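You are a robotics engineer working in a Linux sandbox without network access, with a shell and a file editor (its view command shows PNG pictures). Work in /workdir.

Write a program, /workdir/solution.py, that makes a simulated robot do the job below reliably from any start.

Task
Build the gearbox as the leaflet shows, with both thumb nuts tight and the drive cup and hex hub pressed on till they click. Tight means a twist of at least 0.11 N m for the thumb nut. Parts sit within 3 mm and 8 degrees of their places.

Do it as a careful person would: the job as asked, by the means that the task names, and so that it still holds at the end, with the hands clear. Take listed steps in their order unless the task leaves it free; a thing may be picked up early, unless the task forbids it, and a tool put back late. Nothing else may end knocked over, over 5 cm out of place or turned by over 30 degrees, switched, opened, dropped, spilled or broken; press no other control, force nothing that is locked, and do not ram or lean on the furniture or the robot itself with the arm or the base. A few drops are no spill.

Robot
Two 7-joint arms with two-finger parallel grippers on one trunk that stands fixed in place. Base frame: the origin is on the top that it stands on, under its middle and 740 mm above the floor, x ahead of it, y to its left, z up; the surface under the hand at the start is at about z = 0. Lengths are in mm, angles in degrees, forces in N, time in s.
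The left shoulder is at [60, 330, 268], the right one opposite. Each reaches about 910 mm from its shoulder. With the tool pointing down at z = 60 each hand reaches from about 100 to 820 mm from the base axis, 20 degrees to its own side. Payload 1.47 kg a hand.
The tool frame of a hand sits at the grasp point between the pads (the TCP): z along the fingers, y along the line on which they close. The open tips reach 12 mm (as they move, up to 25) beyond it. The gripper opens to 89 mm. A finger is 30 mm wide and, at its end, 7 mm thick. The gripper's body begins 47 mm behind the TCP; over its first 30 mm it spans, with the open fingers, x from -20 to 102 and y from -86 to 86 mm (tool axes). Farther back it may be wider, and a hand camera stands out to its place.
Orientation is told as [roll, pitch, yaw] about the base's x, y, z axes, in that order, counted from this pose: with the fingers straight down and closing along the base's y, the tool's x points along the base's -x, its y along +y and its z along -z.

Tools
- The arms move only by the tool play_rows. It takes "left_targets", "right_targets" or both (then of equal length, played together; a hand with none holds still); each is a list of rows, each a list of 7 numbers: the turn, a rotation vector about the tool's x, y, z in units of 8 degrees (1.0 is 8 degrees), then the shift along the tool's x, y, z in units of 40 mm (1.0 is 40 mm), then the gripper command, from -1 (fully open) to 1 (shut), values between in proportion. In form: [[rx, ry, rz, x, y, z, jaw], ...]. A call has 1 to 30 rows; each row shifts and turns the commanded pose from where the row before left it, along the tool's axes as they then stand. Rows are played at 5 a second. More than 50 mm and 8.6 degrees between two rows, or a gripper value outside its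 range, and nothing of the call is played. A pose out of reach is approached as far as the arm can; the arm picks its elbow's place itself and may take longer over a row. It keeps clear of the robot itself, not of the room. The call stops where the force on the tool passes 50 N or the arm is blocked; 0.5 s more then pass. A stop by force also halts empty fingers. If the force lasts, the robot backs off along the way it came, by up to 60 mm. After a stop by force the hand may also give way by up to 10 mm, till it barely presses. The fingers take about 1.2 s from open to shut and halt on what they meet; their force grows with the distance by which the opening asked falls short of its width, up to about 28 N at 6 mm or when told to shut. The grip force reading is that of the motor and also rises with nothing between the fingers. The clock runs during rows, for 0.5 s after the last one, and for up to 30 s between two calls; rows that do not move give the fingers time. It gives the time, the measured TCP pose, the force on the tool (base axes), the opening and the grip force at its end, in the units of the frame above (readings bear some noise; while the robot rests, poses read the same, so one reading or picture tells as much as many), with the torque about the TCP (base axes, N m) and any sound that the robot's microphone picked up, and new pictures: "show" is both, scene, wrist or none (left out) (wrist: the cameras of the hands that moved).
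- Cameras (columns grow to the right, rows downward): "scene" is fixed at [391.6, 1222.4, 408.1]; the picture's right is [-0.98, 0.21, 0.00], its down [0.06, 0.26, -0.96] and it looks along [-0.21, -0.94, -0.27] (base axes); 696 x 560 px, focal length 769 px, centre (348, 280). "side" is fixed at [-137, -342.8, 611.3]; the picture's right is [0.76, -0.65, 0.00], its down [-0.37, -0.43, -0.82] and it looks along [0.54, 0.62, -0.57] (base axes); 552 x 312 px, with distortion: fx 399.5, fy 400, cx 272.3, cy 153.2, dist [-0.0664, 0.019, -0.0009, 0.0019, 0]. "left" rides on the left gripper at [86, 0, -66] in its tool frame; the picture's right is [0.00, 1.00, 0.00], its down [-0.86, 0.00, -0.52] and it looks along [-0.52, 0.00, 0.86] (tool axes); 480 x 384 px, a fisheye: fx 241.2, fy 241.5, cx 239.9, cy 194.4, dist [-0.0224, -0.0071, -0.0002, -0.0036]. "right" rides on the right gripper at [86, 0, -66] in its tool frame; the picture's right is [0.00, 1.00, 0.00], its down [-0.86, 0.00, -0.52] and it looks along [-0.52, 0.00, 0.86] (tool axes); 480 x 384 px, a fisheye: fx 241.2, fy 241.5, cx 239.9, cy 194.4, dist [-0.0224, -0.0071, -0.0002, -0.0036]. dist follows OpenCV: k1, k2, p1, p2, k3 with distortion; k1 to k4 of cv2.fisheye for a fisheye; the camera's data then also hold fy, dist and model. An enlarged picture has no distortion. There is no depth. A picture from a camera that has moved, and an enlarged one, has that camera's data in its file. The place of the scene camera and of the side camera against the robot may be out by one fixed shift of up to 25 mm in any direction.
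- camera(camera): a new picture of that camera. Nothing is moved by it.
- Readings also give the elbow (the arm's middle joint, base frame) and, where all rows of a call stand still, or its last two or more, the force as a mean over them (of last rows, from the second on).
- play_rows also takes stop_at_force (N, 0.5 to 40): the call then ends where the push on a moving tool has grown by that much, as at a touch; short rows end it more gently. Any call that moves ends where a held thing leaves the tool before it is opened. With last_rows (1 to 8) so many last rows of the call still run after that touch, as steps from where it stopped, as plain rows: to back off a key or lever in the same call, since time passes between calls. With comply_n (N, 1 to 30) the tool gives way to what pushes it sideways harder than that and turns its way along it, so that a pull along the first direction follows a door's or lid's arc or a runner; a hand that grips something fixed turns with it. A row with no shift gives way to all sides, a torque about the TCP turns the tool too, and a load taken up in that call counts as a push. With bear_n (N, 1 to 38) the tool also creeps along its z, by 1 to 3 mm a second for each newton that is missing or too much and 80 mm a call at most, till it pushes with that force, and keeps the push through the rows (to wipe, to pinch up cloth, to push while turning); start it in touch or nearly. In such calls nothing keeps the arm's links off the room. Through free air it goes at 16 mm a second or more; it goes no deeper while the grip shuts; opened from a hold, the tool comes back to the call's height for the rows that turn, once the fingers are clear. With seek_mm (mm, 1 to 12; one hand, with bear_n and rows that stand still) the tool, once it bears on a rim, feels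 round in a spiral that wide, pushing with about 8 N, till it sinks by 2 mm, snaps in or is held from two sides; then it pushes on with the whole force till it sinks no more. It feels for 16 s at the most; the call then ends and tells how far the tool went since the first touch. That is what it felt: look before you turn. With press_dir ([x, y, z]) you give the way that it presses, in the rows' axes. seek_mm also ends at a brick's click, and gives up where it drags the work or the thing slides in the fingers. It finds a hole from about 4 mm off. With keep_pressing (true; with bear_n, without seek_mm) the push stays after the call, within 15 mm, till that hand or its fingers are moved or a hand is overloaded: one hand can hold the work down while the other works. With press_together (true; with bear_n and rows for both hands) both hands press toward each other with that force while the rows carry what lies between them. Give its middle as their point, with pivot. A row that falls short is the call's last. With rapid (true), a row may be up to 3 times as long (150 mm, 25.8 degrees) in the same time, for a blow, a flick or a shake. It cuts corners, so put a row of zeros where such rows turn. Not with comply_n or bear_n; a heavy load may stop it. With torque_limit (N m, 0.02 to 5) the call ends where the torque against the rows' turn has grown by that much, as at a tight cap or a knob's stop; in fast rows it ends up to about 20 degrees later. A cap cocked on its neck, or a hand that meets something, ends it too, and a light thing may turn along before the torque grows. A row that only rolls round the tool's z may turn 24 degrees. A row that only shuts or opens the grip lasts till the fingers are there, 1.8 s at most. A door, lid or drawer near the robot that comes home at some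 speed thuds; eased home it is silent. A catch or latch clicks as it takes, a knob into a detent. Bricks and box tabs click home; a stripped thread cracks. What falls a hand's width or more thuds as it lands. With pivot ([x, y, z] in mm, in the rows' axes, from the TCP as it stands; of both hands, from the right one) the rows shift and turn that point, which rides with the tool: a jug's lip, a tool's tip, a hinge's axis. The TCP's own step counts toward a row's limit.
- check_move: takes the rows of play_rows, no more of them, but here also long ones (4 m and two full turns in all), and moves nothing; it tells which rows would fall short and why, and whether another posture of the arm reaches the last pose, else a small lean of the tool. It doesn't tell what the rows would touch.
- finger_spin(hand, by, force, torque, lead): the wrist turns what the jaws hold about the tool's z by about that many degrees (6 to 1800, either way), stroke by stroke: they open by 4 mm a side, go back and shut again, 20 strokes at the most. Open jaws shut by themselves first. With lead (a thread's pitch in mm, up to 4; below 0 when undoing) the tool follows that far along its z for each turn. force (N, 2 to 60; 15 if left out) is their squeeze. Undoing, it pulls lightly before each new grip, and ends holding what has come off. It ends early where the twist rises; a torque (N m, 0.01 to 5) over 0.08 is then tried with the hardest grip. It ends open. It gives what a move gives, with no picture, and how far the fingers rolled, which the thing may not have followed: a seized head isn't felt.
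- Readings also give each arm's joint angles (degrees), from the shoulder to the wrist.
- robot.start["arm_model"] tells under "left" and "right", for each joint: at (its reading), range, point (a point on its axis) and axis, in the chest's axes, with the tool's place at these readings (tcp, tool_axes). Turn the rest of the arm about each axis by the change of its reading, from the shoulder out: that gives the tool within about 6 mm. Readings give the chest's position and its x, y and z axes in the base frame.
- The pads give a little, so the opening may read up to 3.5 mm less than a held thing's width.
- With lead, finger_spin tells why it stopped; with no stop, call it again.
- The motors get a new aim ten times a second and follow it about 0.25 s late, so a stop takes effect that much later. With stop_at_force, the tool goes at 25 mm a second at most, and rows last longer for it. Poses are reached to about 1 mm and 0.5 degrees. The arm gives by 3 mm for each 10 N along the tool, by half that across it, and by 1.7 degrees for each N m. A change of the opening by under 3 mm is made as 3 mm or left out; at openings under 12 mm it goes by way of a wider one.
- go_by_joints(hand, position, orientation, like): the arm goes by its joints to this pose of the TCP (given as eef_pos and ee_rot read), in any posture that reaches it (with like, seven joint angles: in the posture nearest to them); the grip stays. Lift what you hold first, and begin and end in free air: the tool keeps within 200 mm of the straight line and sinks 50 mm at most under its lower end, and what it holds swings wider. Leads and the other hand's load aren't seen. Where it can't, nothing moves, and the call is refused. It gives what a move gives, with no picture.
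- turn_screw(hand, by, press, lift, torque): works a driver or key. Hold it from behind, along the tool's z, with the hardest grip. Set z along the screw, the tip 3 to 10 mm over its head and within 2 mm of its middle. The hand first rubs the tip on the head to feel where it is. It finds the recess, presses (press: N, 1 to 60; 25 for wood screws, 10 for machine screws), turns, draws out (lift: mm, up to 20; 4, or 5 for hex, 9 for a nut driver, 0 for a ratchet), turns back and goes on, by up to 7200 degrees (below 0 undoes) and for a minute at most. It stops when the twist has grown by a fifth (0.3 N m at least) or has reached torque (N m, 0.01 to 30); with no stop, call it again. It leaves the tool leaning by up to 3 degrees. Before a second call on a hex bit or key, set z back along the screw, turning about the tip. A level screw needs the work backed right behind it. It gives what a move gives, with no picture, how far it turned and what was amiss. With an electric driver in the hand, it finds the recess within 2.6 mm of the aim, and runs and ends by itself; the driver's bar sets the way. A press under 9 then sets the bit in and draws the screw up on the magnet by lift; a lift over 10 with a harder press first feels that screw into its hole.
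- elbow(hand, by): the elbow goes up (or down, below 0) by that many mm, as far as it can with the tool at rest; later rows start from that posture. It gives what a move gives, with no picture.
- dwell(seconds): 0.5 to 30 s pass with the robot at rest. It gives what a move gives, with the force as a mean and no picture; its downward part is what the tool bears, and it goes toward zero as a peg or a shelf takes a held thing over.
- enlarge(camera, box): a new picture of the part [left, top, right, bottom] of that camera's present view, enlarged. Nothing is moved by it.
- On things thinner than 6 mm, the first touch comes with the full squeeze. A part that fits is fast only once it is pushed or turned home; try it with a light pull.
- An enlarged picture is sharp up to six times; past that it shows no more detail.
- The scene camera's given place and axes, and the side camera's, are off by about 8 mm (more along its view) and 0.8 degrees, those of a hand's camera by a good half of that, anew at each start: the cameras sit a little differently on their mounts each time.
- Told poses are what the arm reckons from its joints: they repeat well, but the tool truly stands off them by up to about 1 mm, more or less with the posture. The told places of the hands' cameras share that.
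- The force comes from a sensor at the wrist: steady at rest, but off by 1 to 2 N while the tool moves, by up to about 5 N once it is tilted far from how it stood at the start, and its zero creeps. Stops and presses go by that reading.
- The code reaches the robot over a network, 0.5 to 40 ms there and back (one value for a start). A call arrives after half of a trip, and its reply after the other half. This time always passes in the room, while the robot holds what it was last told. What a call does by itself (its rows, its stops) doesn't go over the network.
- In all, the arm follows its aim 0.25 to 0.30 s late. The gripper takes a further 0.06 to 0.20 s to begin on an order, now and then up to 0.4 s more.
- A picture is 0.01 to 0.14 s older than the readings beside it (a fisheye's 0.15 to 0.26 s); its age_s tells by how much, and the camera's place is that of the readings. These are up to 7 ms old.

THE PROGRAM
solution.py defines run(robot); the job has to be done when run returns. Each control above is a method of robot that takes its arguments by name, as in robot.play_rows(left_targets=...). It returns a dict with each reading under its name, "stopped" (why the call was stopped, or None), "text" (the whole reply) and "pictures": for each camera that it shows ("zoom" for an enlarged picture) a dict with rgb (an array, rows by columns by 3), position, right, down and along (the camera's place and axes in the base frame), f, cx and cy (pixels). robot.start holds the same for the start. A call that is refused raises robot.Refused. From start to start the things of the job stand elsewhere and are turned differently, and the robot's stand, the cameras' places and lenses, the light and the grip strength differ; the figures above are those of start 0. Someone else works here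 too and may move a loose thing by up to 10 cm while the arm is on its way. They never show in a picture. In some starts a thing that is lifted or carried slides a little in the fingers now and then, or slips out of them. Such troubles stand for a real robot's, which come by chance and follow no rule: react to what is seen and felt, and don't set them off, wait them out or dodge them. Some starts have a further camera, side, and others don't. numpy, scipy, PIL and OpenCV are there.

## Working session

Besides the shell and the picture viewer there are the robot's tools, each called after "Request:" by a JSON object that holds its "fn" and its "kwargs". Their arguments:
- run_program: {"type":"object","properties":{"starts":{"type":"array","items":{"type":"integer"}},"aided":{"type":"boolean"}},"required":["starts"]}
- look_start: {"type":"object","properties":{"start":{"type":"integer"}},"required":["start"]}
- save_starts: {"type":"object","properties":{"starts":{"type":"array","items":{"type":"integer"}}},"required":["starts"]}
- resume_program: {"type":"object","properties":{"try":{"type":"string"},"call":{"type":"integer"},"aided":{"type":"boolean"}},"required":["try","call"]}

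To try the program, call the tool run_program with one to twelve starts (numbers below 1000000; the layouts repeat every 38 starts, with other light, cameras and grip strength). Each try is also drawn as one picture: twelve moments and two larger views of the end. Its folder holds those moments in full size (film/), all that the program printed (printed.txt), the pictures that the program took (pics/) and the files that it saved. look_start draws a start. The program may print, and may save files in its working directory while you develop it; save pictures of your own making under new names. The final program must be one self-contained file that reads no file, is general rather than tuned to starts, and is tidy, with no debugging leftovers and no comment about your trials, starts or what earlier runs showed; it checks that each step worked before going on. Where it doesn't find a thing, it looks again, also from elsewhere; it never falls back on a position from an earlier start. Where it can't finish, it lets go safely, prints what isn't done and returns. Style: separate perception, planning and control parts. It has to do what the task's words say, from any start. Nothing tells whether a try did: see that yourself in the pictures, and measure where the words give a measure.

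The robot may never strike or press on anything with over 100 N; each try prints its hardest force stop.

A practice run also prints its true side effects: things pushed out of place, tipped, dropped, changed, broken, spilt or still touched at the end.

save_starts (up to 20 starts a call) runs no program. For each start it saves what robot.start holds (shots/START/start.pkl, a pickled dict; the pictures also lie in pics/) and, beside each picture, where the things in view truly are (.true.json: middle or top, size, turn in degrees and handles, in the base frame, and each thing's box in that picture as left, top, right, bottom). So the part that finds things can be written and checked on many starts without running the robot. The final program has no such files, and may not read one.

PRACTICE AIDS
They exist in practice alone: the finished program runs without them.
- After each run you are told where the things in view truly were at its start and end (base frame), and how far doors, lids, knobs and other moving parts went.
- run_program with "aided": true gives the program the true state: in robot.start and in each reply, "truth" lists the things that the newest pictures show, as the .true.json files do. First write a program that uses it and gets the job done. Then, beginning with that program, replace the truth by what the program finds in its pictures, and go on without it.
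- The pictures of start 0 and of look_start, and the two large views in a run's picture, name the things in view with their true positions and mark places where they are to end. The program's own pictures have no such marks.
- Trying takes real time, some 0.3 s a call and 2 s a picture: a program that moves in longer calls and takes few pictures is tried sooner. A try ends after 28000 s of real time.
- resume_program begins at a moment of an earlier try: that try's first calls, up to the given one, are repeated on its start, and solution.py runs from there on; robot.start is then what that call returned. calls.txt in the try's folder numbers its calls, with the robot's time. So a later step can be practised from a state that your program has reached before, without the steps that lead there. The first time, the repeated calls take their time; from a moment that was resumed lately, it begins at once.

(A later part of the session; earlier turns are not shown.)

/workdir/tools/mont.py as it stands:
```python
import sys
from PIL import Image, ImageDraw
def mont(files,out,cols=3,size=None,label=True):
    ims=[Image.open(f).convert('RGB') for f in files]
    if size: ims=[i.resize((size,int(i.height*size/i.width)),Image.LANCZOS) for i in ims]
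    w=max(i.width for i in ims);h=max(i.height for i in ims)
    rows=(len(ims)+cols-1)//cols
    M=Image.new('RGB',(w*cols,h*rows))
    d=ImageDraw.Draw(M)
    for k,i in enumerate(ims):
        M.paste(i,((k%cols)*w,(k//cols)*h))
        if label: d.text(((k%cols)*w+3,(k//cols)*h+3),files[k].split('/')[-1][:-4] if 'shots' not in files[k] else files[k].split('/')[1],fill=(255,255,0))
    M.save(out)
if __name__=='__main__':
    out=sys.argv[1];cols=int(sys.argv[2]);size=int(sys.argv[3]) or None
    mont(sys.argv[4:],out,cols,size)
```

View /workdir/v/a.png

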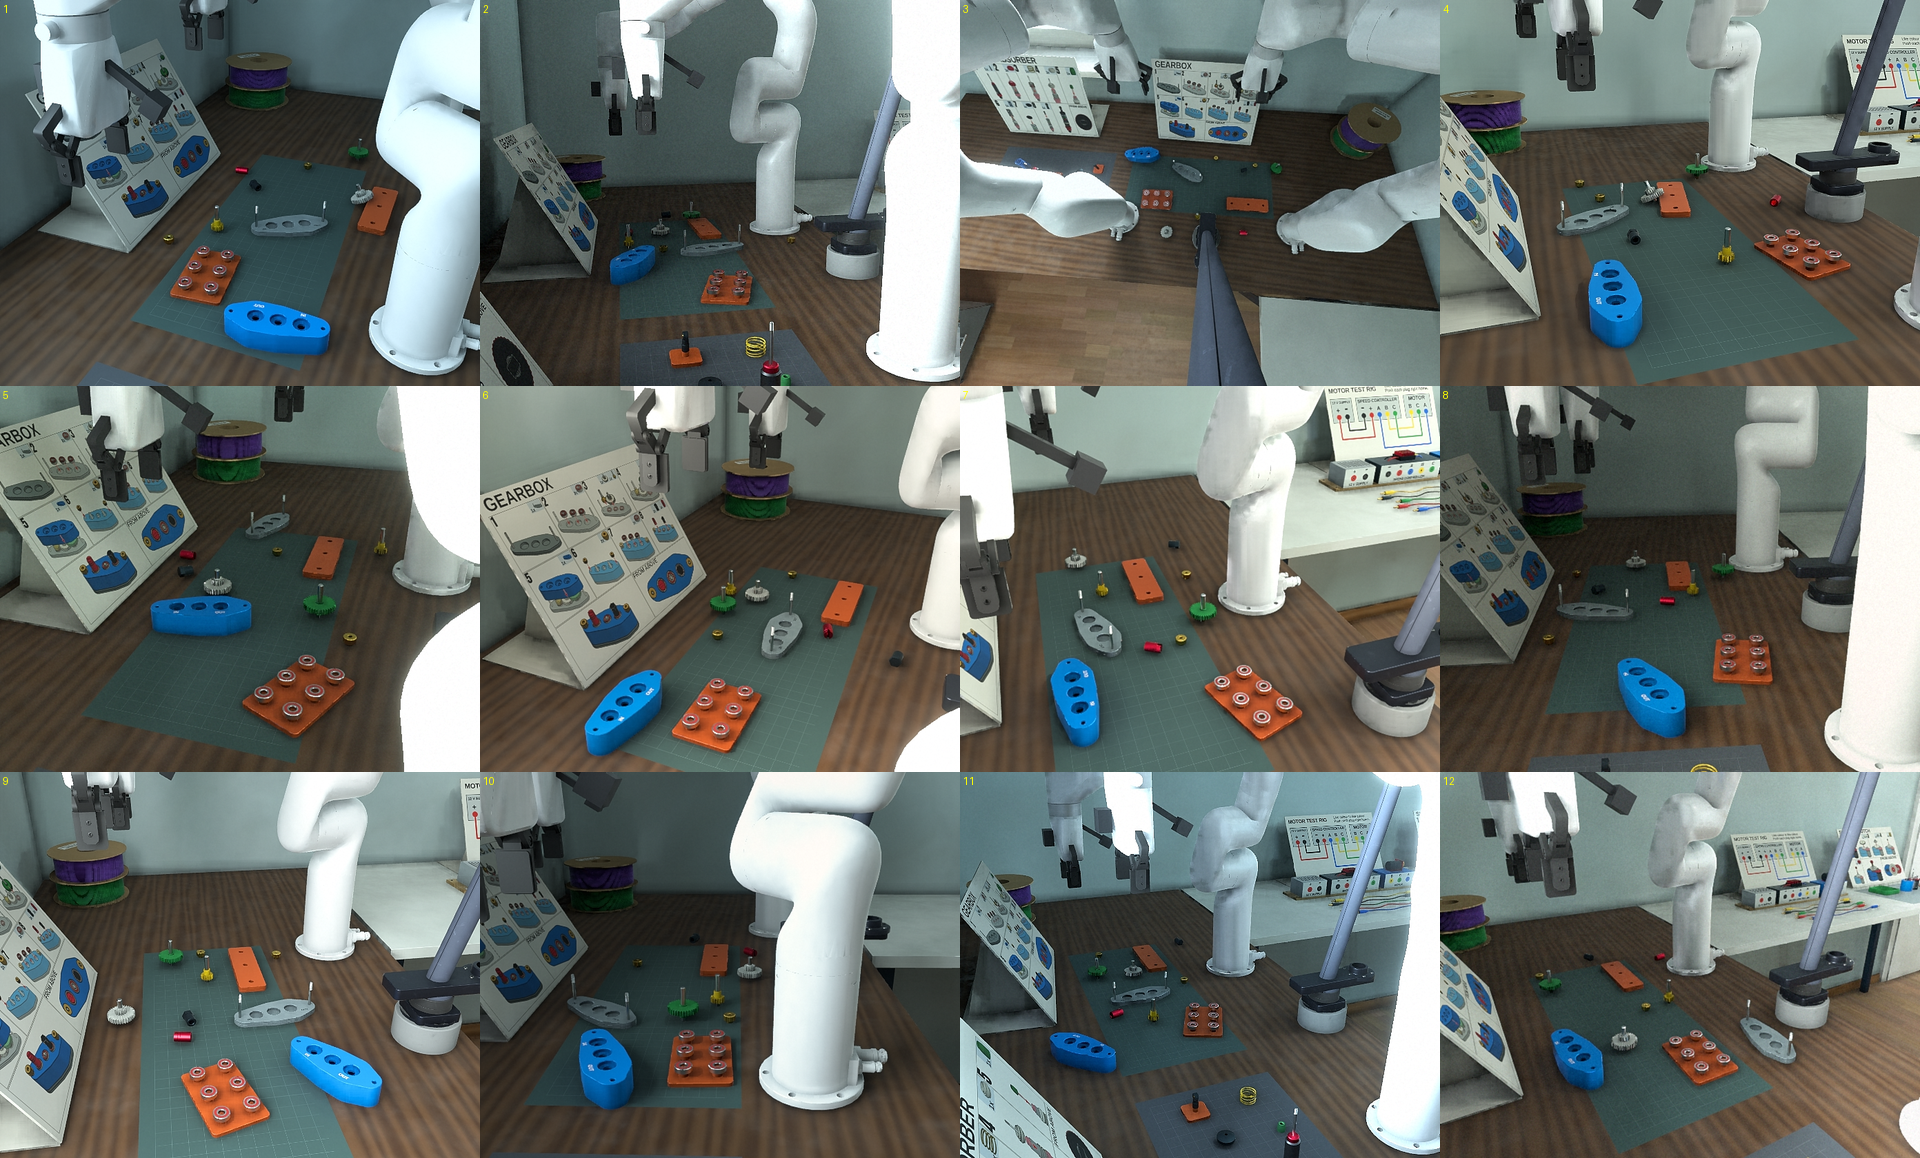

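View /workdir/v/b.png

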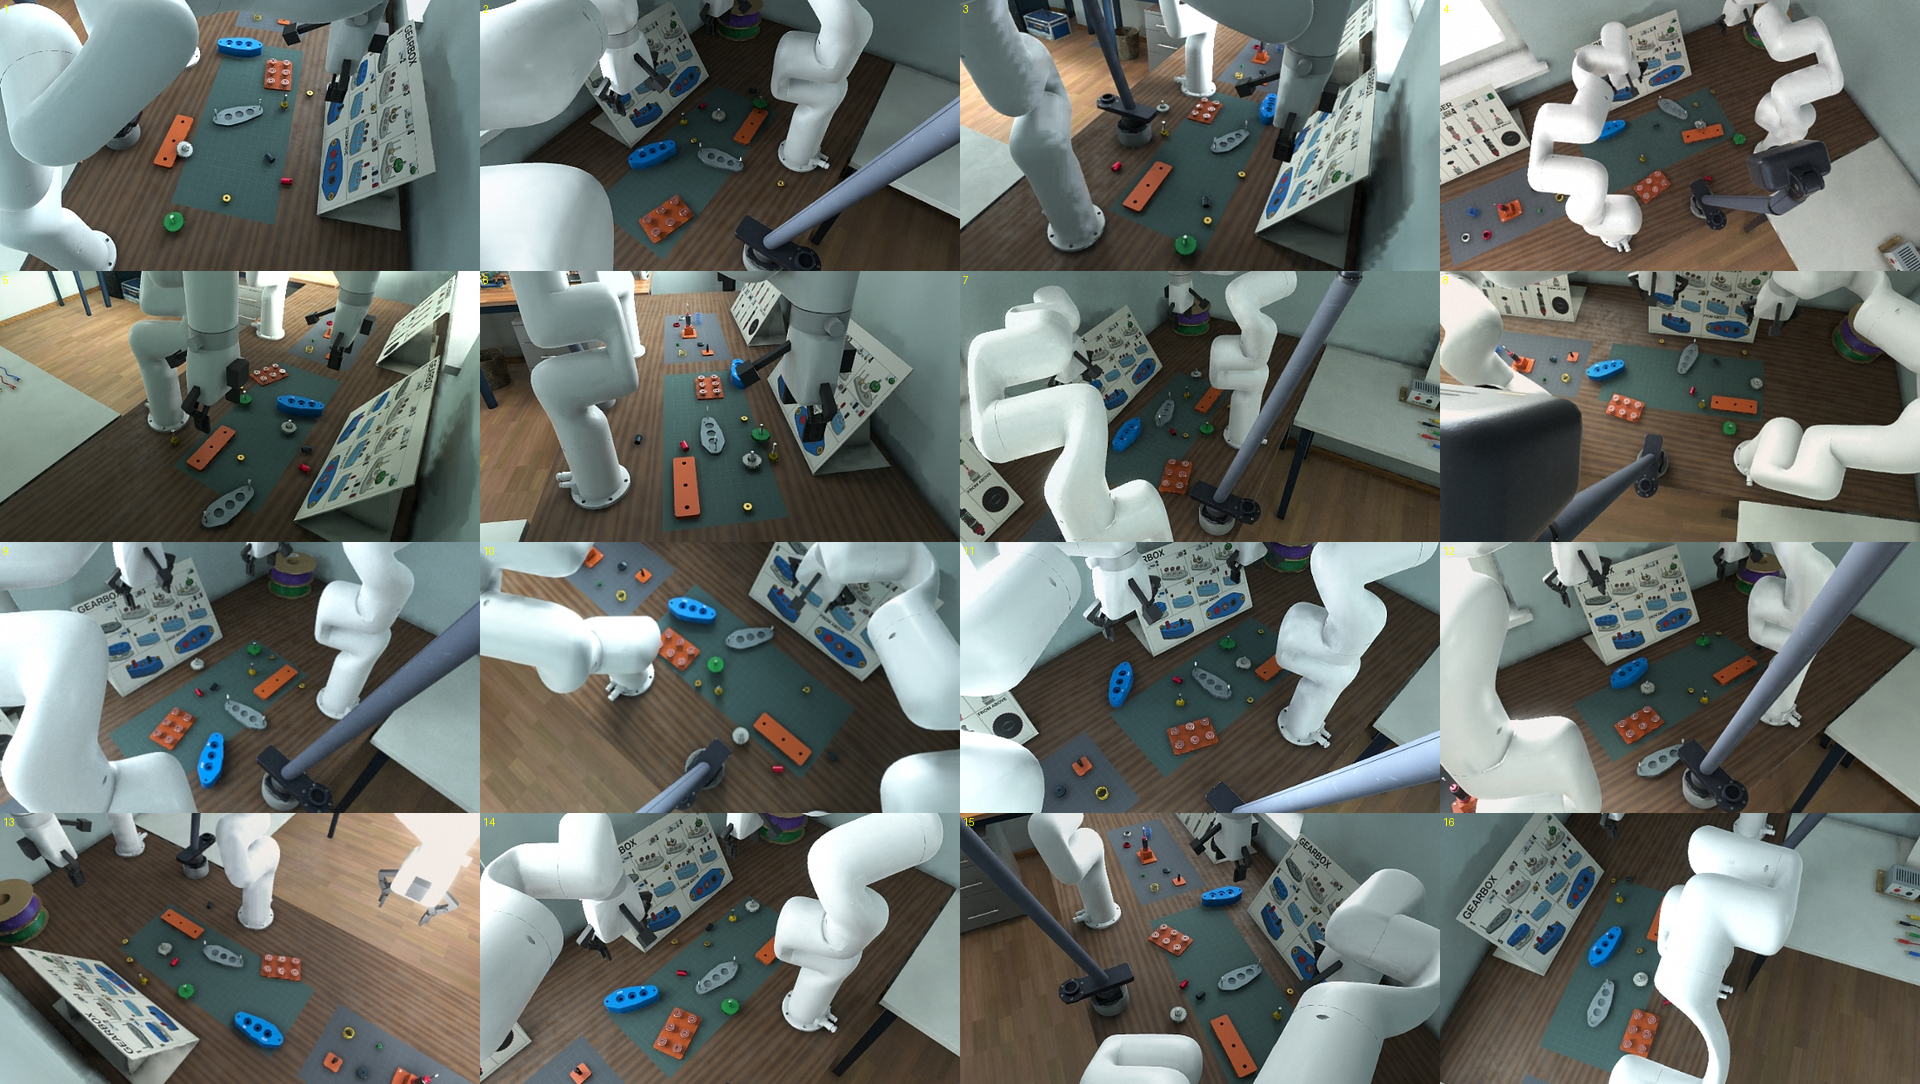

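```bash
cd /workdir; cat > solution.py <<'E'
import numpy as np, json
def run(robot):
    for t in robot.start['truth']: print(t)
    for box in ([275,80,435,215],[280,95,360,150],[350,95,430,150],[280,135,360,200],[350,135,430,210]):
        r=robot.enlarge(camera="scene", box=box)
    print(r.keys()); print(r.get('truth'))
    r=robot.play_rows(left_targets=[[0,0,0,0,0,0,-1]],show="both")
    print(r['text']); print(r.keys())
    r=robot.check_move(left_targets=[[0,0,0,5,0,0,-1],[0,0,0,0,0,5,-1],[0,0,0,-25,0,0,-1]])
    print(r)
    r=robot.dwell(seconds=0.5)
    print({k:v for k,v in r.items() if k!='truth'})
E
```

```text
(no output)
```

Request:
{"fn": "run_program", "kwargs": {"starts": [3], "aided": true}}

```text
start 3: the program ran to its end; ended at 2 s after 8 calls; force stops 0; side effects: none; picture: runs/004_start3/film.png
truly, at the start (base frame, mm): gearbox base middle [271.0, 96.0, 27.0], turned -115.0 degrees; skate bearing middle [120.0, 249.0, 17.0], turned -89.0 degrees; skate bearing middle [121.0, 207.0, 17.0], turned -89.0 degrees; skate bearing middle [122.0, 165.0, 17.0], turned -89.0 degrees; skate bearing middle [162.0, 250.0, 17.0], turned -89.0 degrees; skate bearing middle [163.0, 208.0, 17.0], turned -89.0 degrees; skate bearing middle [164.0, 166.0, 17.0], turned -89.0 degrees; input gear middle [81.0, 38.0, 28.0], turned -112.0 degrees; cluster gear middle [12.0, 149.0, 21.0], turned -88.0 degrees; output gear middle [309.0, -275.0, 28.0], turned 113.0 degrees; gearbox cover middle [335.0, 297.0, 16.0], turned -84.0 degrees; thumb nut middle [323.0, -191.0, 7.0], turned -80.0 degrees; thumb nut middle [347.0, -21.0, 7.0], turned 28.0 degrees; drive cup middle [33.0, -139.0, 8.0], turned -94.0 degrees; hex hub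 middle [298.0, -142.0, 8.0], turned -156.0 degrees; leaflet middle [529.0, 34.0, 133.0], turned -91.0 degrees
truly, at the end (base frame, mm): gearbox base middle [271.0, 96.0, 27.0], turned -115.0 degrees; skate bearing middle [120.0, 249.0, 17.0], turned -89.0 degrees; skate bearing middle [121.0, 207.0, 17.0], turned -89.0 degrees; skate bearing middle [122.0, 165.0, 17.0], turned -89.0 degrees; skate bearing middle [162.0, 250.0, 17.0], turned -89.0 degrees; skate bearing middle [163.0, 208.0, 17.0], turned -89.0 degrees; skate bearing middle [164.0, 166.0, 17.0], turned -89.0 degrees; input gear middle [81.0, 38.0, 28.0], turned -112.0 degrees; cluster gear middle [12.0, 149.0, 21.0], turned -88.0 degrees; output gear middle [309.0, -275.0, 28.0], turned 113.0 degrees; gearbox cover middle [335.0, 297.0, 16.0], turned -84.0 degrees; thumb nut middle [323.0, -191.0, 7.0], turned -80.0 degrees; thumb nut middle [347.0, -21.0, 7.0], turned 28.0 degrees; drive cup middle [33.0, -139.0, 8.0], turned -94.0 degrees; hex hub middle [298.0, -142.0, 8.0], turned -156.0 degrees; leaflet middle [529.0, 34.0, 133.0], turned -91.0 degrees
{'name': 'gearbox cover', 'centre': [335.0, 297.0, 16.0], 'size': [144.0, 58.0, 33.0], 'yaw': -84.0, 'tilt': 0, 'foot_top_z': [0.0, 33.0]}, {'name': 'thumb nut', 'centre': [323.0, -191.0, 7.0], 'size': [18.0, 18.0, 13.0], 'yaw': -80.0, 'tilt': 0, 'foot_top_z': [0.0, 13.0]}, {'name': 'thumb nut', 'centre': [347.0, -21.0, 7.0], 'size': [18.0, 18.0, 13.0], 'yaw': 28.0, 'tilt': 0, 'foot_top_z': [0.0, 13.0]}, {'name': 'drive cup', 'centre': [33.0, -139.0, 8.0], 'size': [16.0, 16.0, 26.0], 'yaw': -94.0, 'tilt': 90, 'foot_top_z': [0.0, 16.0]}, {'name': 'hex hub', 'centre': [298.0, -142.0, 8.0], 'size': [20.0, 17.0, 24.0], 'yaw': -156.0, 'tilt': 88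, 'foot_top_z': [0.0, 17.0]}, {'name': 'leaflet', 'centre': [529.0, 34.0, 133.0], 'size': [420.0, 193.0, 265.0], 'yaw': -91.0, 'tilt': 0, 'foot_top_z': [0.0, 265.0]}], 'pictures': {}}
{'stopped': None, 'text': 'time_s: 1.8\nleft_eef_pos: [423.8, 278.4, 277.5]\nleft_ee_rot: [0.0, 0.0, 0.0]\nleft_force: [-0.1, 0.0, -0.1]\nleft_mean force: [-0.02, 0.0, -0.03]\nleft_ft_torque: [-0.01, -0.01, -0.01]\nleft_grip_width: 88.8\nleft_grasp_force: 0.0\nleft_joint angles: [30.2, -22.8, -18.9, 129.8, -7.6, 72.0, -165.0]\nleft_elbow: [10.0, 379.0, 557.1]\nright_eef_pos: [446.2, -123.0, 250.0]\nright_ee_rot: [0.0, 0.0, 0.0]\nright_force: [0.0, 0.0, 0.0]\nright_mean force: [0.0, 0.0, -0.01]\nright_ft_torque: [0.0, 0.0, 0.0]\nright_grip_width: 88.8\nright_grasp_force: 0.1\nright_joint angles: [39.9, -6.9, -11.2, 120.7, -1.5, 66.0, -150.6]\nright_elbow: [79.1, -328.3, 565.1]\nchest position: [-0.1, -0.2, 268.2]\nchest axes: [[1.0, 0.0, 0.0], [0.0, 1.0, 0.0], [0.0, 0.0, 1.0]]\nhead pan, tilt: [4.6, 69.1]', 'time_s': 1.8, 'left_eef_pos': [423.8, 278.4, 277.5], 'left_ee_rot': [0.0, 0.0, 0.0], 'left_force': [-0.1, 0.0, -0.1], 'left_mean force': [-0.02, 0.0, -0.03], 'left_ft_torque': [-0.01, -0.01, -0.01], 'left_grip_width': 88.8, 'left_grasp_force': 0.0, 'left_joint angles': [30.2, -22.8, -18.9, 129.8, -7.6, 72.0, -165.0], 'left_elbow': [10.0, 379.0, 557.1], 'right_eef_pos': [446.2, -123.0, 250.0], 'right_ee_rot': [0.0, 0.0, 0.0], 'right_force': [0.0, 0.0, 0.0], 'right_mean force': [0.0, 0.0, -0.01], 'right_ft_torque': [0.0, 0.0, 0.0], 'right_grip_width': 88.8, 'right_grasp_force': 0.1, 'right_joint angles': [39.9, -6.9, -11.2, 120.7, -1.5, 66.0, -150.6], 'right_elbow': [79.1, -328.3, 565.1], 'chest position': [-0.1, -0.2, 268.2], 'chest axes': [[1.0, 0.0, 0.0], [0.0, 1.0, 0.0], [0.0, 0.0, 1.0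]], 'head pan, tilt': [4.6, 69.1], 'pictures': {}}
```

```bash
cd /workdir; head -c 3500 runs/004_start3/printed.txt | cut -c1-400; grep -n -o "'text': '[^']*'" runs/004_start3/printed.txt | cut -c1-900; python3 tools/mont.py v/a.png 2 0 runs/004_start3/pics/00[2-5]_zoom.png; grep -l "head" shots/*/start.pkl; python3 - <<'E'
import pickle
for s in (3,24):
    st=pickle.load(open(f'/workdir/shots/{s}/start.pkl','rb')); print(st['text'])
E
```

```text
{'name': 'gearbox base', 'centre': [271.0, 96.0, 27.0], 'size': [144.0, 58.0, 54.0], 'yaw': -115.0, 'tilt': 0, 'foot_top_z': [0.0, 54.0]}
{'name': 'skate bearing', 'centre': [120.0, 249.0, 17.0], 'size': [22.0, 22.0, 7.0], 'yaw': -89.0, 'tilt': 0, 'foot_top_z': [13.0, 20.0]}
{'name': 'skate bearing', 'centre': [121.0, 207.0, 17.0], 'size': [22.0, 22.0, 7.0], 'yaw': -89.0, 'tilt': 0, 'foot_top_z': [13.0, 20.0]}
{'name': 'skate bearing', 'centre': [122.0, 165.0, 17.0], 'size': [22.0, 22.0, 7.0], 'yaw': -89.0, 'tilt': 0, 'foot_top_z': [13.0, 20.0]}
{'name': 'skate bearing', 'centre': [162.0, 250.0, 17.0], 'size': [22.0, 22.0, 7.0], 'yaw': -89.0, 'tilt': 0, 'foot_top_z': [13.0, 20.0]}
{'name': 'skate bearing', 'centre': [163.0, 208.0, 17.0], 'size': [22.0, 22.0, 7.0], 'yaw': -89.0, 'tilt': 0, 'foot_top_z': [13.0, 20.0]}
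{'name': 'skate bearing', 'centre': [164.0, 166.0, 17.0], 'size': [22.0, 22.0, 7.0], 'yaw': -89.0, 'tilt': 0, 'foot_top_z': [13.0, 20.0]}
{'name': 'input gear', 'centre': [81.0, 38.0, 28.0], 'size': [19.0, 19.0, 55.0], 'yaw': -112.0, 'tilt': 0, 'foot_top_z': [0.0, 55.0]}
{'name': 'cluster gear', 'centre': [12.0, 149.0, 21.0], 'size': [42.0, 42.0, 42.0], 'yaw': -88.0, 'tilt': 0, 'foot_top_z': [0.0, 42.0]}
{'name': 'output gear', 'centre': [309.0, -275.0, 28.0], 'size': [44.0, 44.0, 55.0], 'yaw': 113.0, 'tilt': 0, 'foot_top_z': [0.0, 55.0]}
{'name': 'gearbox cover', 'centre': [335.0, 297.0, 16.0], 'size': [144.0, 58.0, 33.0], 'yaw': -84.0, 'tilt': 0, 'foot_top_z': [0.0, 33.0]}
{'name': 'thumb nut', 'centre': [323.0, -191.0, 7.0], 'size': [18.0, 18.0, 13.0], 'yaw': -80.0, 'tilt': 0, 'foot_top_z': [0.0, 13.0]}
{'name': 'thumb nut', 'centre': [347.0, -21.0, 7.0], 'size': [18.0, 18.0, 13.0], 'yaw': 28.0, 'tilt': 0, 'foot_top_z': [0.0, 13.0]}
{'name': 'drive cup', 'centre': [33.0, -139.0, 8.0], 'size': [16.0, 16.0, 26.0], 'yaw': -94.0, 'tilt': 90, 'foot_top_z': [0.0, 16.0]}
{'name': 'hex hub', 'centre': [298.0, -142.0, 8.0], 'size': [20.0, 17.0, 24.0], 'yaw': -156.0, 'tilt': 88, 'foot_top_z': [0.0, 17.0]}
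{'name': 'leaflet', 'centre': [529.0, 34.0, 133.0], 'size': [420.0, 193.0, 265.0], 'yaw': -91.0, 'tilt': 0, 'foot_top_z': [0.0, 265.0]}
dict_keys(['stopped', 'text', '7.47 times; it has an f, cx and cy of its own', 'truth', 'pictures'])
[{'name': 'gearbox base', 'centre': [271.0, 96.0, 27.0], 'size': [144.0, 58.0, 54.0], 'yaw': -115.0, 'tilt': 0, 'foot_top_z': [0.0, 54.0]}, {'name': 'skate bearing', 'centre': [120.0, 249.0, 17.0], 'size': [22.0, 22.0, 7.0], 'yaw': -89.0, 'tilt': 0, 'foot_top_z': [13.0, 20.0]}, {'name': 'skate bearing', 'centre': [121.0, 207.0, 17.0], 'size': [22.0, 22.0, 7.0], 'yaw': -89.0, 'tilt': 0, 'foot_top_z
43:'text': 'left hand would fall short: row 2, 3 (row 2: joint 4, 7 at its end (1 is at the shoulder); short by 31.0 mm and 0.0 degrees; no clear posture reaches the last pose from here)'
44:'text': 'time_s: 1.8\nleft_eef_pos: [423.8, 278.4, 277.5]\nleft_ee_rot: [0.0, 0.0, 0.0]\nleft_force: [-0.1, 0.0, -0.1]\nleft_mean force: [-0.02, 0.0, -0.03]\nleft_ft_torque: [-0.01, -0.01, -0.01]\nleft_grip_width: 88.8\nleft_grasp_force: 0.0\nleft_joint angles: [30.2, -22.8, -18.9, 129.8, -7.6, 72.0, -165.0]\nleft_elbow: [10.0, 379.0, 557.1]\nright_eef_pos: [446.2, -123.0, 250.0]\nright_ee_rot: [0.0, 0.0, 0.0]\nright_force: [0.0, 0.0, 0.0]\nright_mean force: [0.0, 0.0, -0.01]\nright_ft_torque: [0.0, 0.0, 0.0]\nright_grip_width: 88.8\nright_grasp_force: 0.1\nright_joint angles: [39.9, -6.9, -11.2, 120.7, -1.5, 66.0, -150.6]\nright_elbow: [79.1, -328.3, 565.1]\nchest position: [-0.1, -0.2, 268.2]\nchest axes: [[1.0, 0.0, 0.0], [0.0, 1.0, 0.0], [0.0, 0.0, 1.0]]\nhead pan, tilt: [4.6, 69.1]'
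shots/0/start.pkl
shots/20/start.pkl
shots/22/start.pkl
shots/3/start.pkl
shots/4/start.pkl
time_s: 0.0
left_eef_pos: [423.8, 278.4, 277.5]
left_ee_rot: [0.0, 0.0, 0.0]
left_force: [0.0, 0.0, 0.0]
left_ft_torque: [0.0, 0.0, 0.0]
left_grip_width: 88.8
left_grasp_force: 0.1
left_joint angles: [30.2, -22.8, -18.9, 129.8, -7.6, 72.0, -165.0]
left_elbow: [10.0, 379.0, 557.1]
right_eef_pos: [446.2, -123.0, 250.0]
right_ee_rot: [0.0, 0.0, 0.0]
right_force: [0.0, 0.0, 0.0]
right_ft_torque: [0.0, 0.0, 0.0]
right_grip_width: 88.8
right_grasp_force: 0.1
right_joint angles: [39.9, -6.9, -11.2, 120.7, -1.5, 66.0, -150.6]
right_elbow: [79.1, -328.3, 565.1]
chest position: [-0.1, -0.2, 268.2]
chest axes: [[1.0, 0.0, 0.0], [0.0, 1.0, 0.0], [0.0, 0.0, 1.0]]
head pan, tilt: [4.6, 69.1]
time_s: 0.0
left_eef_pos: [67.6, 730.4, 321.8]
left_ee_rot: [0.1, 0.0, 0.1]
left_force: [0.0, 0.0, 0.0]
left_ft_torque: [0.0, 0.0, 0.0]
left_grip_width: 88.7
left_grasp_force: 0.0
left_joint angles: [-86.7, -15.3, -1.9, 117.4, -0.5, 77.8, 91.7]
left_elbow: [57.1, 302.9, 563.9]
right_eef_pos: [384.6, 73.8, 303.6]
right_ee_rot: [0.0, -0.1, 0.0]
right_force: [0.0, 0.0, 0.0]
right_ft_torque: [0.0, 0.0, 0.0]
right_grip_width: 88.7
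right_grasp_force: 0.0
right_joint angles: [47.0, 7.6, 4.6, 95.3, -0.7, 77.0, -128.3]
right_elbow: [119.0, -260.9, 552.1]
chest position: [-0.0, 0.0, 267.9]
chest axes: [[1.0, 0.0, 0.0], [0.0, 1.0, 0.0], [0.0, 0.0, 1.0]]
```

View /workdir/v/a.png

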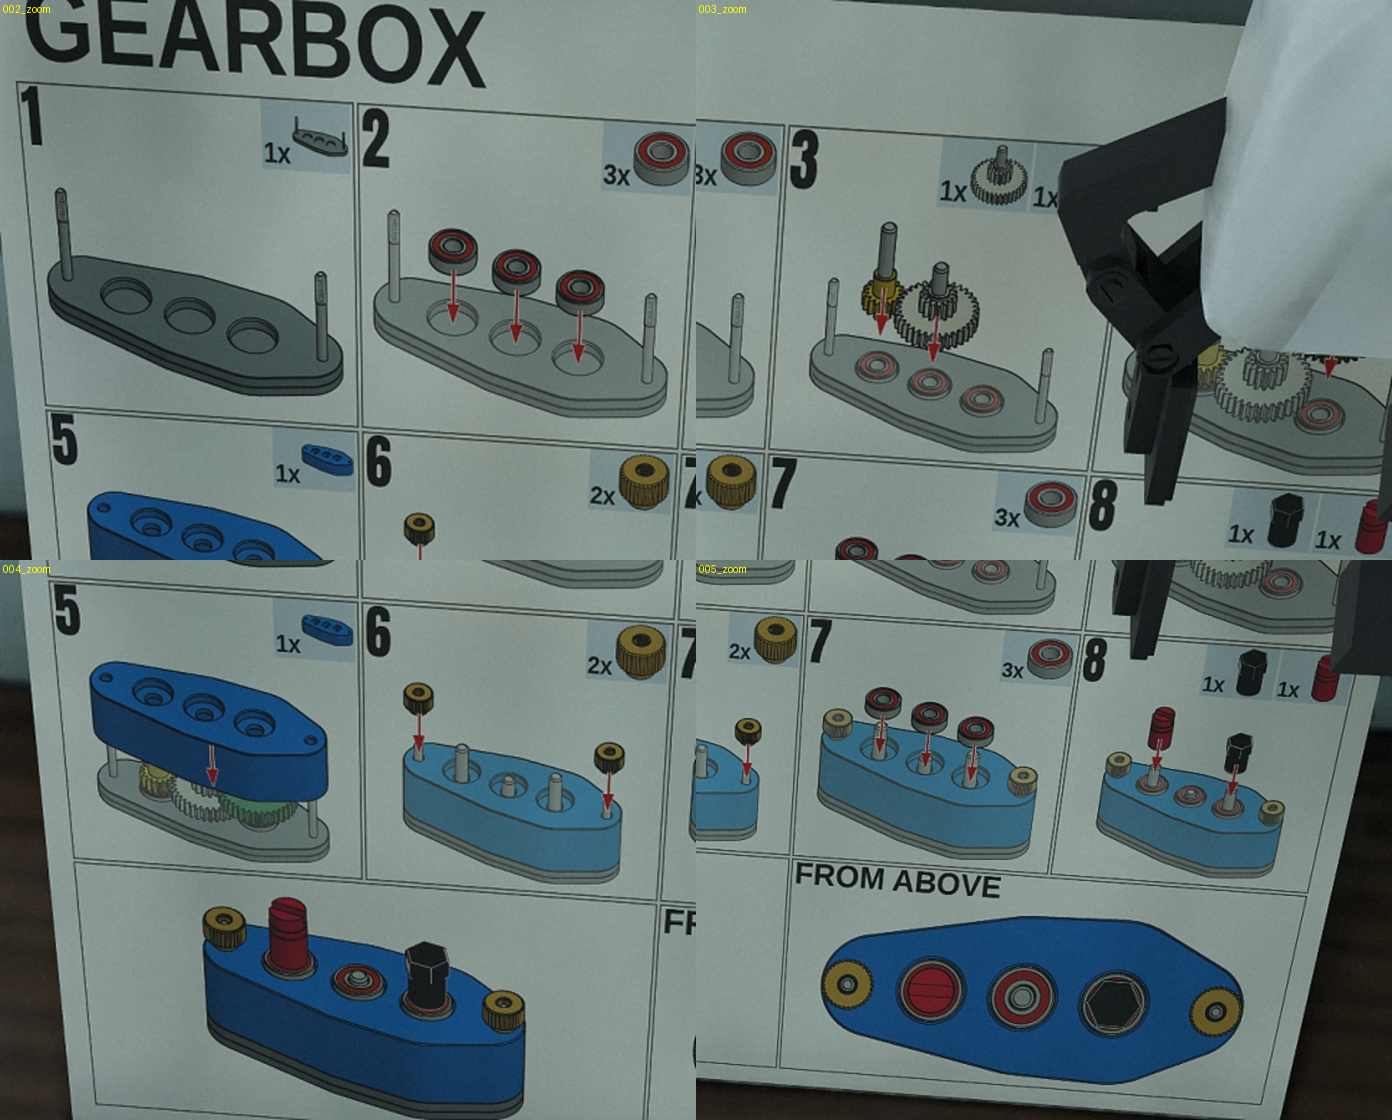

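View /workdir/runs/004_start3/film.png

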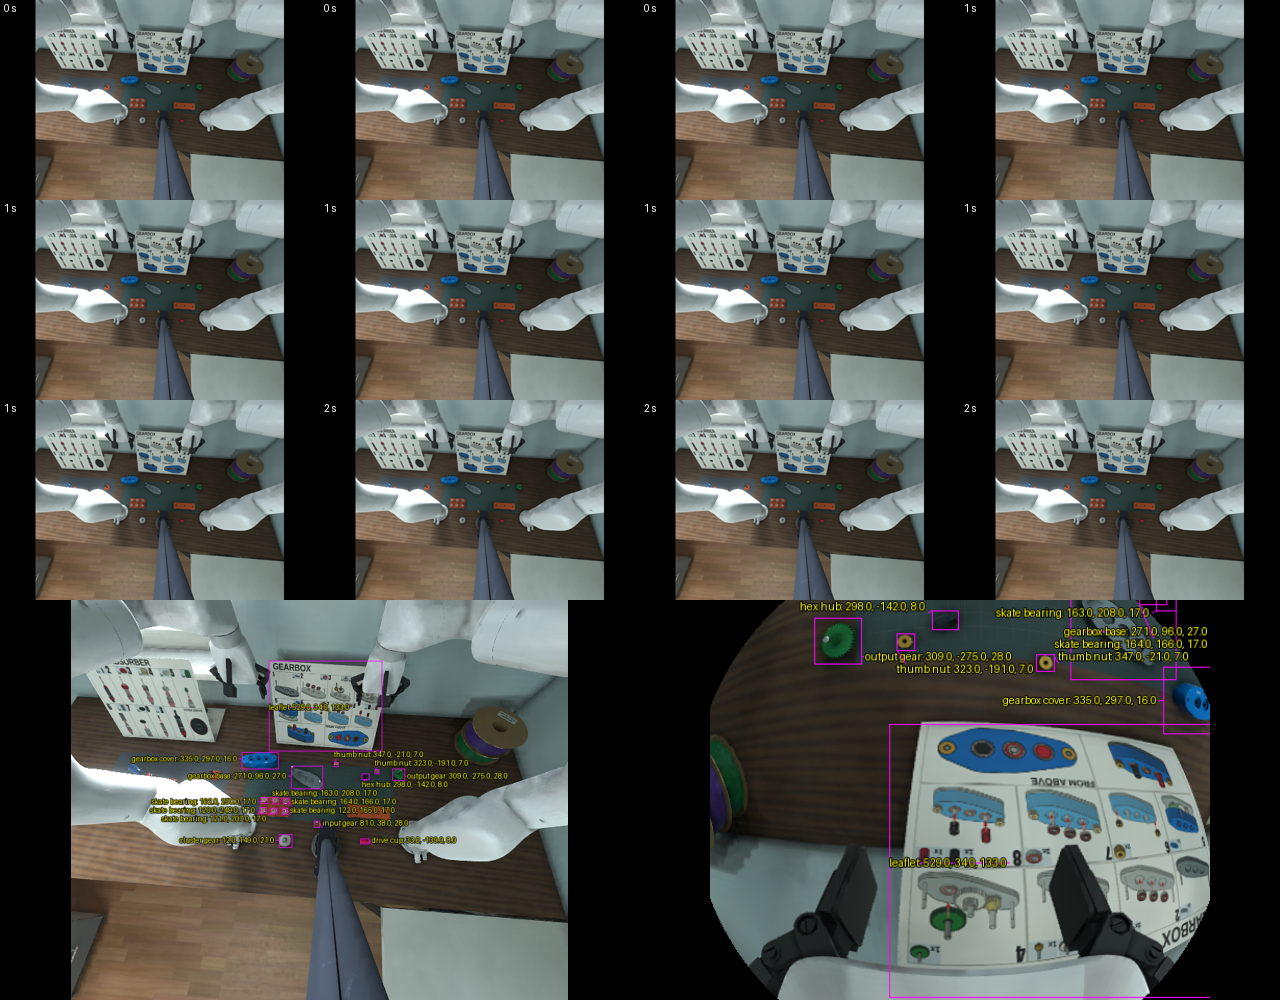

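```bash
cd /workdir
cat > tools/lib0.py <<'E'
import numpy as np, time, pickle, os
from scipy.spatial.transform import Rotation as Rot
R0=np.diag([-1.,1,-1])
def rpy(r,p,y): return Rot.from_euler('xyz',[r,p,y],degrees=True).as_matrix()@R0
class Dev:
    def __init__(s,robot):
        s.robot=robot; s.r=robot.start; s.jaw={'left':-1,'right':-1}; s.pics=[]
    def pose(s,h): return np.array(s.r[h+'_eef_pos']), rpy(*s.r[h+'_ee_rot'])
    def rows(s,h,p1,R1,step=40,astep=8,start=None):
        p,R=start or s.pose(h)
        rv=Rot.from_matrix(R.T@R1).as_rotvec(degrees=True)
        n=int(max(1,np.ceil(np.linalg.norm(p1-p)/step),np.ceil(np.linalg.norm(rv)/astep)))
        out=[];Rk=R
        for k in range(n):
            d=Rk.T@((p1-p)/n)
            out.append(list(rv/n/8)+list(d/40)+[s.jaw[h]])
            Rk=Rk@Rot.from_rotvec(rv/n,degrees=True).as_matrix()
        return [[float(x) for x in r] for r in out]
    def play(s,h,rows,**k):
        t=time.time()
        r=s.robot.play_rows(**{h+'_targets':rows},**k); s.r=r
        s.show(h,time.time()-t,len(rows)); return r
    def show(s,h,dt=0,n=0):
        r=s.r
        print(f"  t={r['time_s']} real {dt:.2f} n={n}",h,r[h+'_eef_pos'],r[h+'_ee_rot'],'F',r.get(h+'_mean force',r[h+'_force']),'T',r[h+'_ft_torque'],'w',r[h+'_grip_width'],r[h+'_grasp_force'],'q',r[h+'_joint angles'],'STOP:'+r['stopped'] if r['stopped'] else '',[l for l in r['text'].split('\n') if not l.startswith(('left_','right_','time_s','chest','head'))] or '')
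    def go(s,h,p,R=None,step=40,astep=8,**k):
        if R is None: R=s.pose(h)[1]
        rows=s.rows(h,np.array(p,float),R,step,astep)
        while rows:
            r=s.play(h,rows[:30],**k); rows=rows[30:]
            if r['stopped']: break
        return r
    def grip(s,h,w,**k):
        s.jaw[h]=float(np.clip(1-2*w/89,-1,1)); return s.play(h,[[0,0,0,0,0,0,s.jaw[h]]],**k)
    def shot(s,h,box=None,tag=''):
        t=time.time()
        r=s.robot.camera(camera=h) if box is None else s.robot.enlarge(camera=h,box=[float(x) for x in box])
        p=list(r['pictures'].values())[0]; p=dict(p); p['tag']=tag; p['hand']=h; p['read']={k:v for k,v in s.r.items() if k not in('pictures',)}
        s.pics.append(p); print('  pic',len(s.pics)-1,tag,f'{time.time()-t:.2f}',p['rgb'].shape,p['f'],p['cx'],p['cy'],r['text'][:100]); return p
    def save(s): pickle.dump(s.pics,open('pics.pkl','wb'))
def fish(p,X):
    X=np.atleast_2d(X)-p['position']; c=np.c_[X@p['right'],X@p['down'],X@p['along']]
    r=np.hypot(c[:,0],c[:,1]); th=np.arctan2(r,c[:,2]); k=p['dist']
    td=th*(1+k[0]*th**2+k[1]*th**4+k[2]*th**6+k[3]*th**8)
    return np.c_[p['cx']+p['f']*td*c[:,0]/r,p['cy']+p['fy']*td*c[:,1]/r]
E
cat > /tmp/main.py <<'E'
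def run(robot):
    print(os.getcwd(), os.listdir('.'), os.cpu_count())
    d=Dev(robot); h='left'
    T={t['name']:t for t in robot.start['truth']}
    d.go('right',[350,-500,300])
    d.go(h,[300,100,250]); 
    d.go(h,[300,100,250]); 
    d.shot(h)
    d.go(h,[222,-91,130],rpy(0,0,0)); p=d.shot(h)
    d.shot(h,[200,150,280,230]); d.shot(h,[140,100,340,300]); d.shot(h,[140,200,220,264])
    d.go(h,[222,-91,130],rpy(0,0,-80)); p=d.shot(h)
    d.go(h,[222,-91,80]); p=d.shot(h)
    for w in (60,40,22,10,0):
        d.grip(h,w); d.shot(h)
    d.play(h,[[0,0,0,0,0,0,1]]*5,show='wrist')
    d.save()
E
cat tools/lib0.py /tmp/main.py > solution.py
```

```text
(no output)
```

Request:
{"fn": "run_program", "kwargs": {"starts": [9], "aided": true}}

```text
start 9: the program ran to its end; ended at 17 s after 24 calls; force stops 0; side effects: none; picture: runs/005_start9/film.png
truly, at the start (base frame, mm): gearbox base middle [222.0, -91.0, 27.0], turned -171.0 degrees; skate bearing middle [301.0, 124.0, 17.0], turned -73.0 degrees; skate bearing middle [313.0, 84.0, 17.0], turned -73.0 degrees; skate bearing middle [325.0, 44.0, 17.0], turned -73.0 degrees; skate bearing middle [341.0, 136.0, 17.0], turned -73.0 degrees; skate bearing middle [353.0, 96.0, 17.0], turned -73.0 degrees; skate bearing middle [365.0, 56.0, 17.0], turned -73.0 degrees; input gear middle [325.0, -223.0, 28.0], turned -73.0 degrees; cluster gear middle [478.0, -115.0, 21.0], turned -44.0 degrees; output gear middle [389.0, -299.0, 28.0], turned 9.0 degrees; gearbox cover middle [176.0, 76.0, 16.0], turned 126.0 degrees; thumb nut middle [328.0, -327.0, 7.0], turned 175.0 degrees; thumb nut middle [174.0, -298.0, 7.0], turned 23.0 degrees; drive cup middle [380.0, -44.0, 8.0], turned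 -11.0 degrees; hex hub middle [367.0, -92.0, 8.0], turned 14.0 degrees; leaflet middle [630.0, -69.0, 133.0], turned -90.0 degrees
truly, at the end (base frame, mm): gearbox base middle [222.0, -91.0, 27.0], turned -171.0 degrees; skate bearing middle [301.0, 124.0, 17.0], turned -73.0 degrees; skate bearing middle [313.0, 84.0, 17.0], turned -73.0 degrees; skate bearing middle [325.0, 44.0, 17.0], turned -73.0 degrees; skate bearing middle [341.0, 136.0, 17.0], turned -73.0 degrees; skate bearing middle [353.0, 96.0, 17.0], turned -73.0 degrees; skate bearing middle [365.0, 56.0, 17.0], turned -73.0 degrees; input gear middle [325.0, -223.0, 28.0], turned -73.0 degrees; cluster gear middle [478.0, -115.0, 21.0], turned -44.0 degrees; output gear middle [389.0, -299.0, 28.0], turned 9.0 degrees; gearbox cover middle [176.0, 76.0, 16.0], turned 126.0 degrees; thumb nut middle [328.0, -327.0, 7.0], turned 175.0 degrees; thumb nut middle [174.0, -298.0, 7.0], turned 23.0 degrees; drive cup middle [380.0, -44.0, 8.0], turned -11.0 degrees; hex hub middle [367.0, -92.0, 8.0], turned 14.0 degrees; gear rack middle [245.0, -255.0, 6.0], turned -90.0 degrees
6.7 5.87 times; it has an f, cx and cy of its own
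  pic 3  0.67 (480, 480, 3) 500.9 239.6 224.6 2.08 times; it has an f, cx and cy of its own
  pic 4  0.54 (480, 480, 3) 1282.8 585.8 20.9 5.32 times; it has an f, cx and cy of its own
  t=8.8 real 2.03 n=10 left [223.4, -91.8, 131.3] [0.2, -0.2, -79.9] F [-0.2, 0.0, 0.0] T [-0.01, -0.04, 0.0] w 88.8 0.1 q [-5.3, 16.6, 76.4, 128.5, -21.6, 49.3, -175.0]  ["left joints allow a turn about the tool's z of: [20.0, -360.0]"]
  pic 5  1.04 (384, 480, 3) 241.2 239.9 194.4 taken
  t=9.8 real 0.82 n=2 left [221.2, -90.8, 79.3] [0.0, 0.0, -79.8] F [0.0, -0.2, -0.1] T [0.02, 0.0, 0.0] w 88.8 0.2 q [1.6, 27.1, 68.8, 129.9, -36.3, 45.8, -164.5]  ["left joints allow a turn about the tool's z of: [20.0, -360.0]"]
  pic 6  0.80 (384, 480, 3) 241.2 239.9 194.4 taken
  t=11.1 real 1.34 n=1 left [221.3, -90.8, 79.4] [0.0, 0.0, -79.8] F [-0.03, -0.08, -0.2] T [0.02, -0.01, 0.0] w 60.0 0.0 q [1.6, 27.1, 68.8, 129.9, -36.3, 45.8, -164.5]  ["left joints allow a turn about the tool's z of: [20.0, -360.0]"]
  pic 7  1.11 (384, 480, 3) 241.2 239.9 194.4 taken
  t=12.3 real 0.78 n=1 left [221.3, -90.8, 79.4] [0.0, 0.0, -79.8] F [-0.03, -0.09, -0.17] T [0.01, -0.01, 0.0] w 40.0 0.0 q [1.6, 27.1, 68.8, 129.9, -36.3, 45.8, -164.5]  ["left joints allow a turn about the tool's z of: [20.0, -360.0]"]
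  pic 8  0.77 (384, 480, 3) 241.2 239.9 194.4 taken
  t=13.5 real 0.75 n=1 left [221.3, -90.8, 79.3] [0.0, 0.0, -79.8] F [-0.05, -0.08, -0.18] T [0.01, -0.02, 0.0] w 22.0 0.0 q [1.6, 27.1, 68.8, 129.9, -36.3, 45.8, -164.5]  ["left joints allow a turn about the tool's z of: [20.0, -360.0]"]
  pic 9  0.76 (384, 480, 3) 241.2 239.9 194.4 taken
  t=14.5 real 0.87 n=1 left [221.3, -90.8, 79.3] [0.0, 0.0, -79.8] F [-0.06, -0.08, -0.14] T [0.01, -0.01, 0.0] w 10.0 0.1 q [1.7, 27.1, 68.8, 129.9, -36.3, 45.8, -164.5]  ["left joints allow a turn about the tool's z of: [20.0, -360.0]"]
  pic 10  0.84 (384, 480, 3) 241.2 239.9 194.4 taken
  t=15.7 real 0.98 n=1 left [221.3, -90.8, 79.2] [0.0, 0.0, -79.8] F [-0.06, -0.08, -0.15] T [0.0, -0.02, 0.0] w 0.0 22.5 q [1.7, 27.1, 68.8, 129.9, -36.3, 45.8, -164.5]  ["left joints allow a turn about the tool's z of: [20.0, -360.0]"]
  pic 11  0.88 (384, 480, 3) 241.2 239.9 194.4 taken
  t=17.3 real 1.88 n=5 left [221.3, -90.8, 79.2] [0.0, 0.0, -79.8] F [-0.06, -0.08, -0.17] T [0.0, 0.02, 0.0] w 0.0 22.2 q [1.7, 27.1, 68.8, 129.9, -36.3, 45.8, -164.5]  ["left joints allow a turn about the tool's z of: [20.0, -360.0]"]
```

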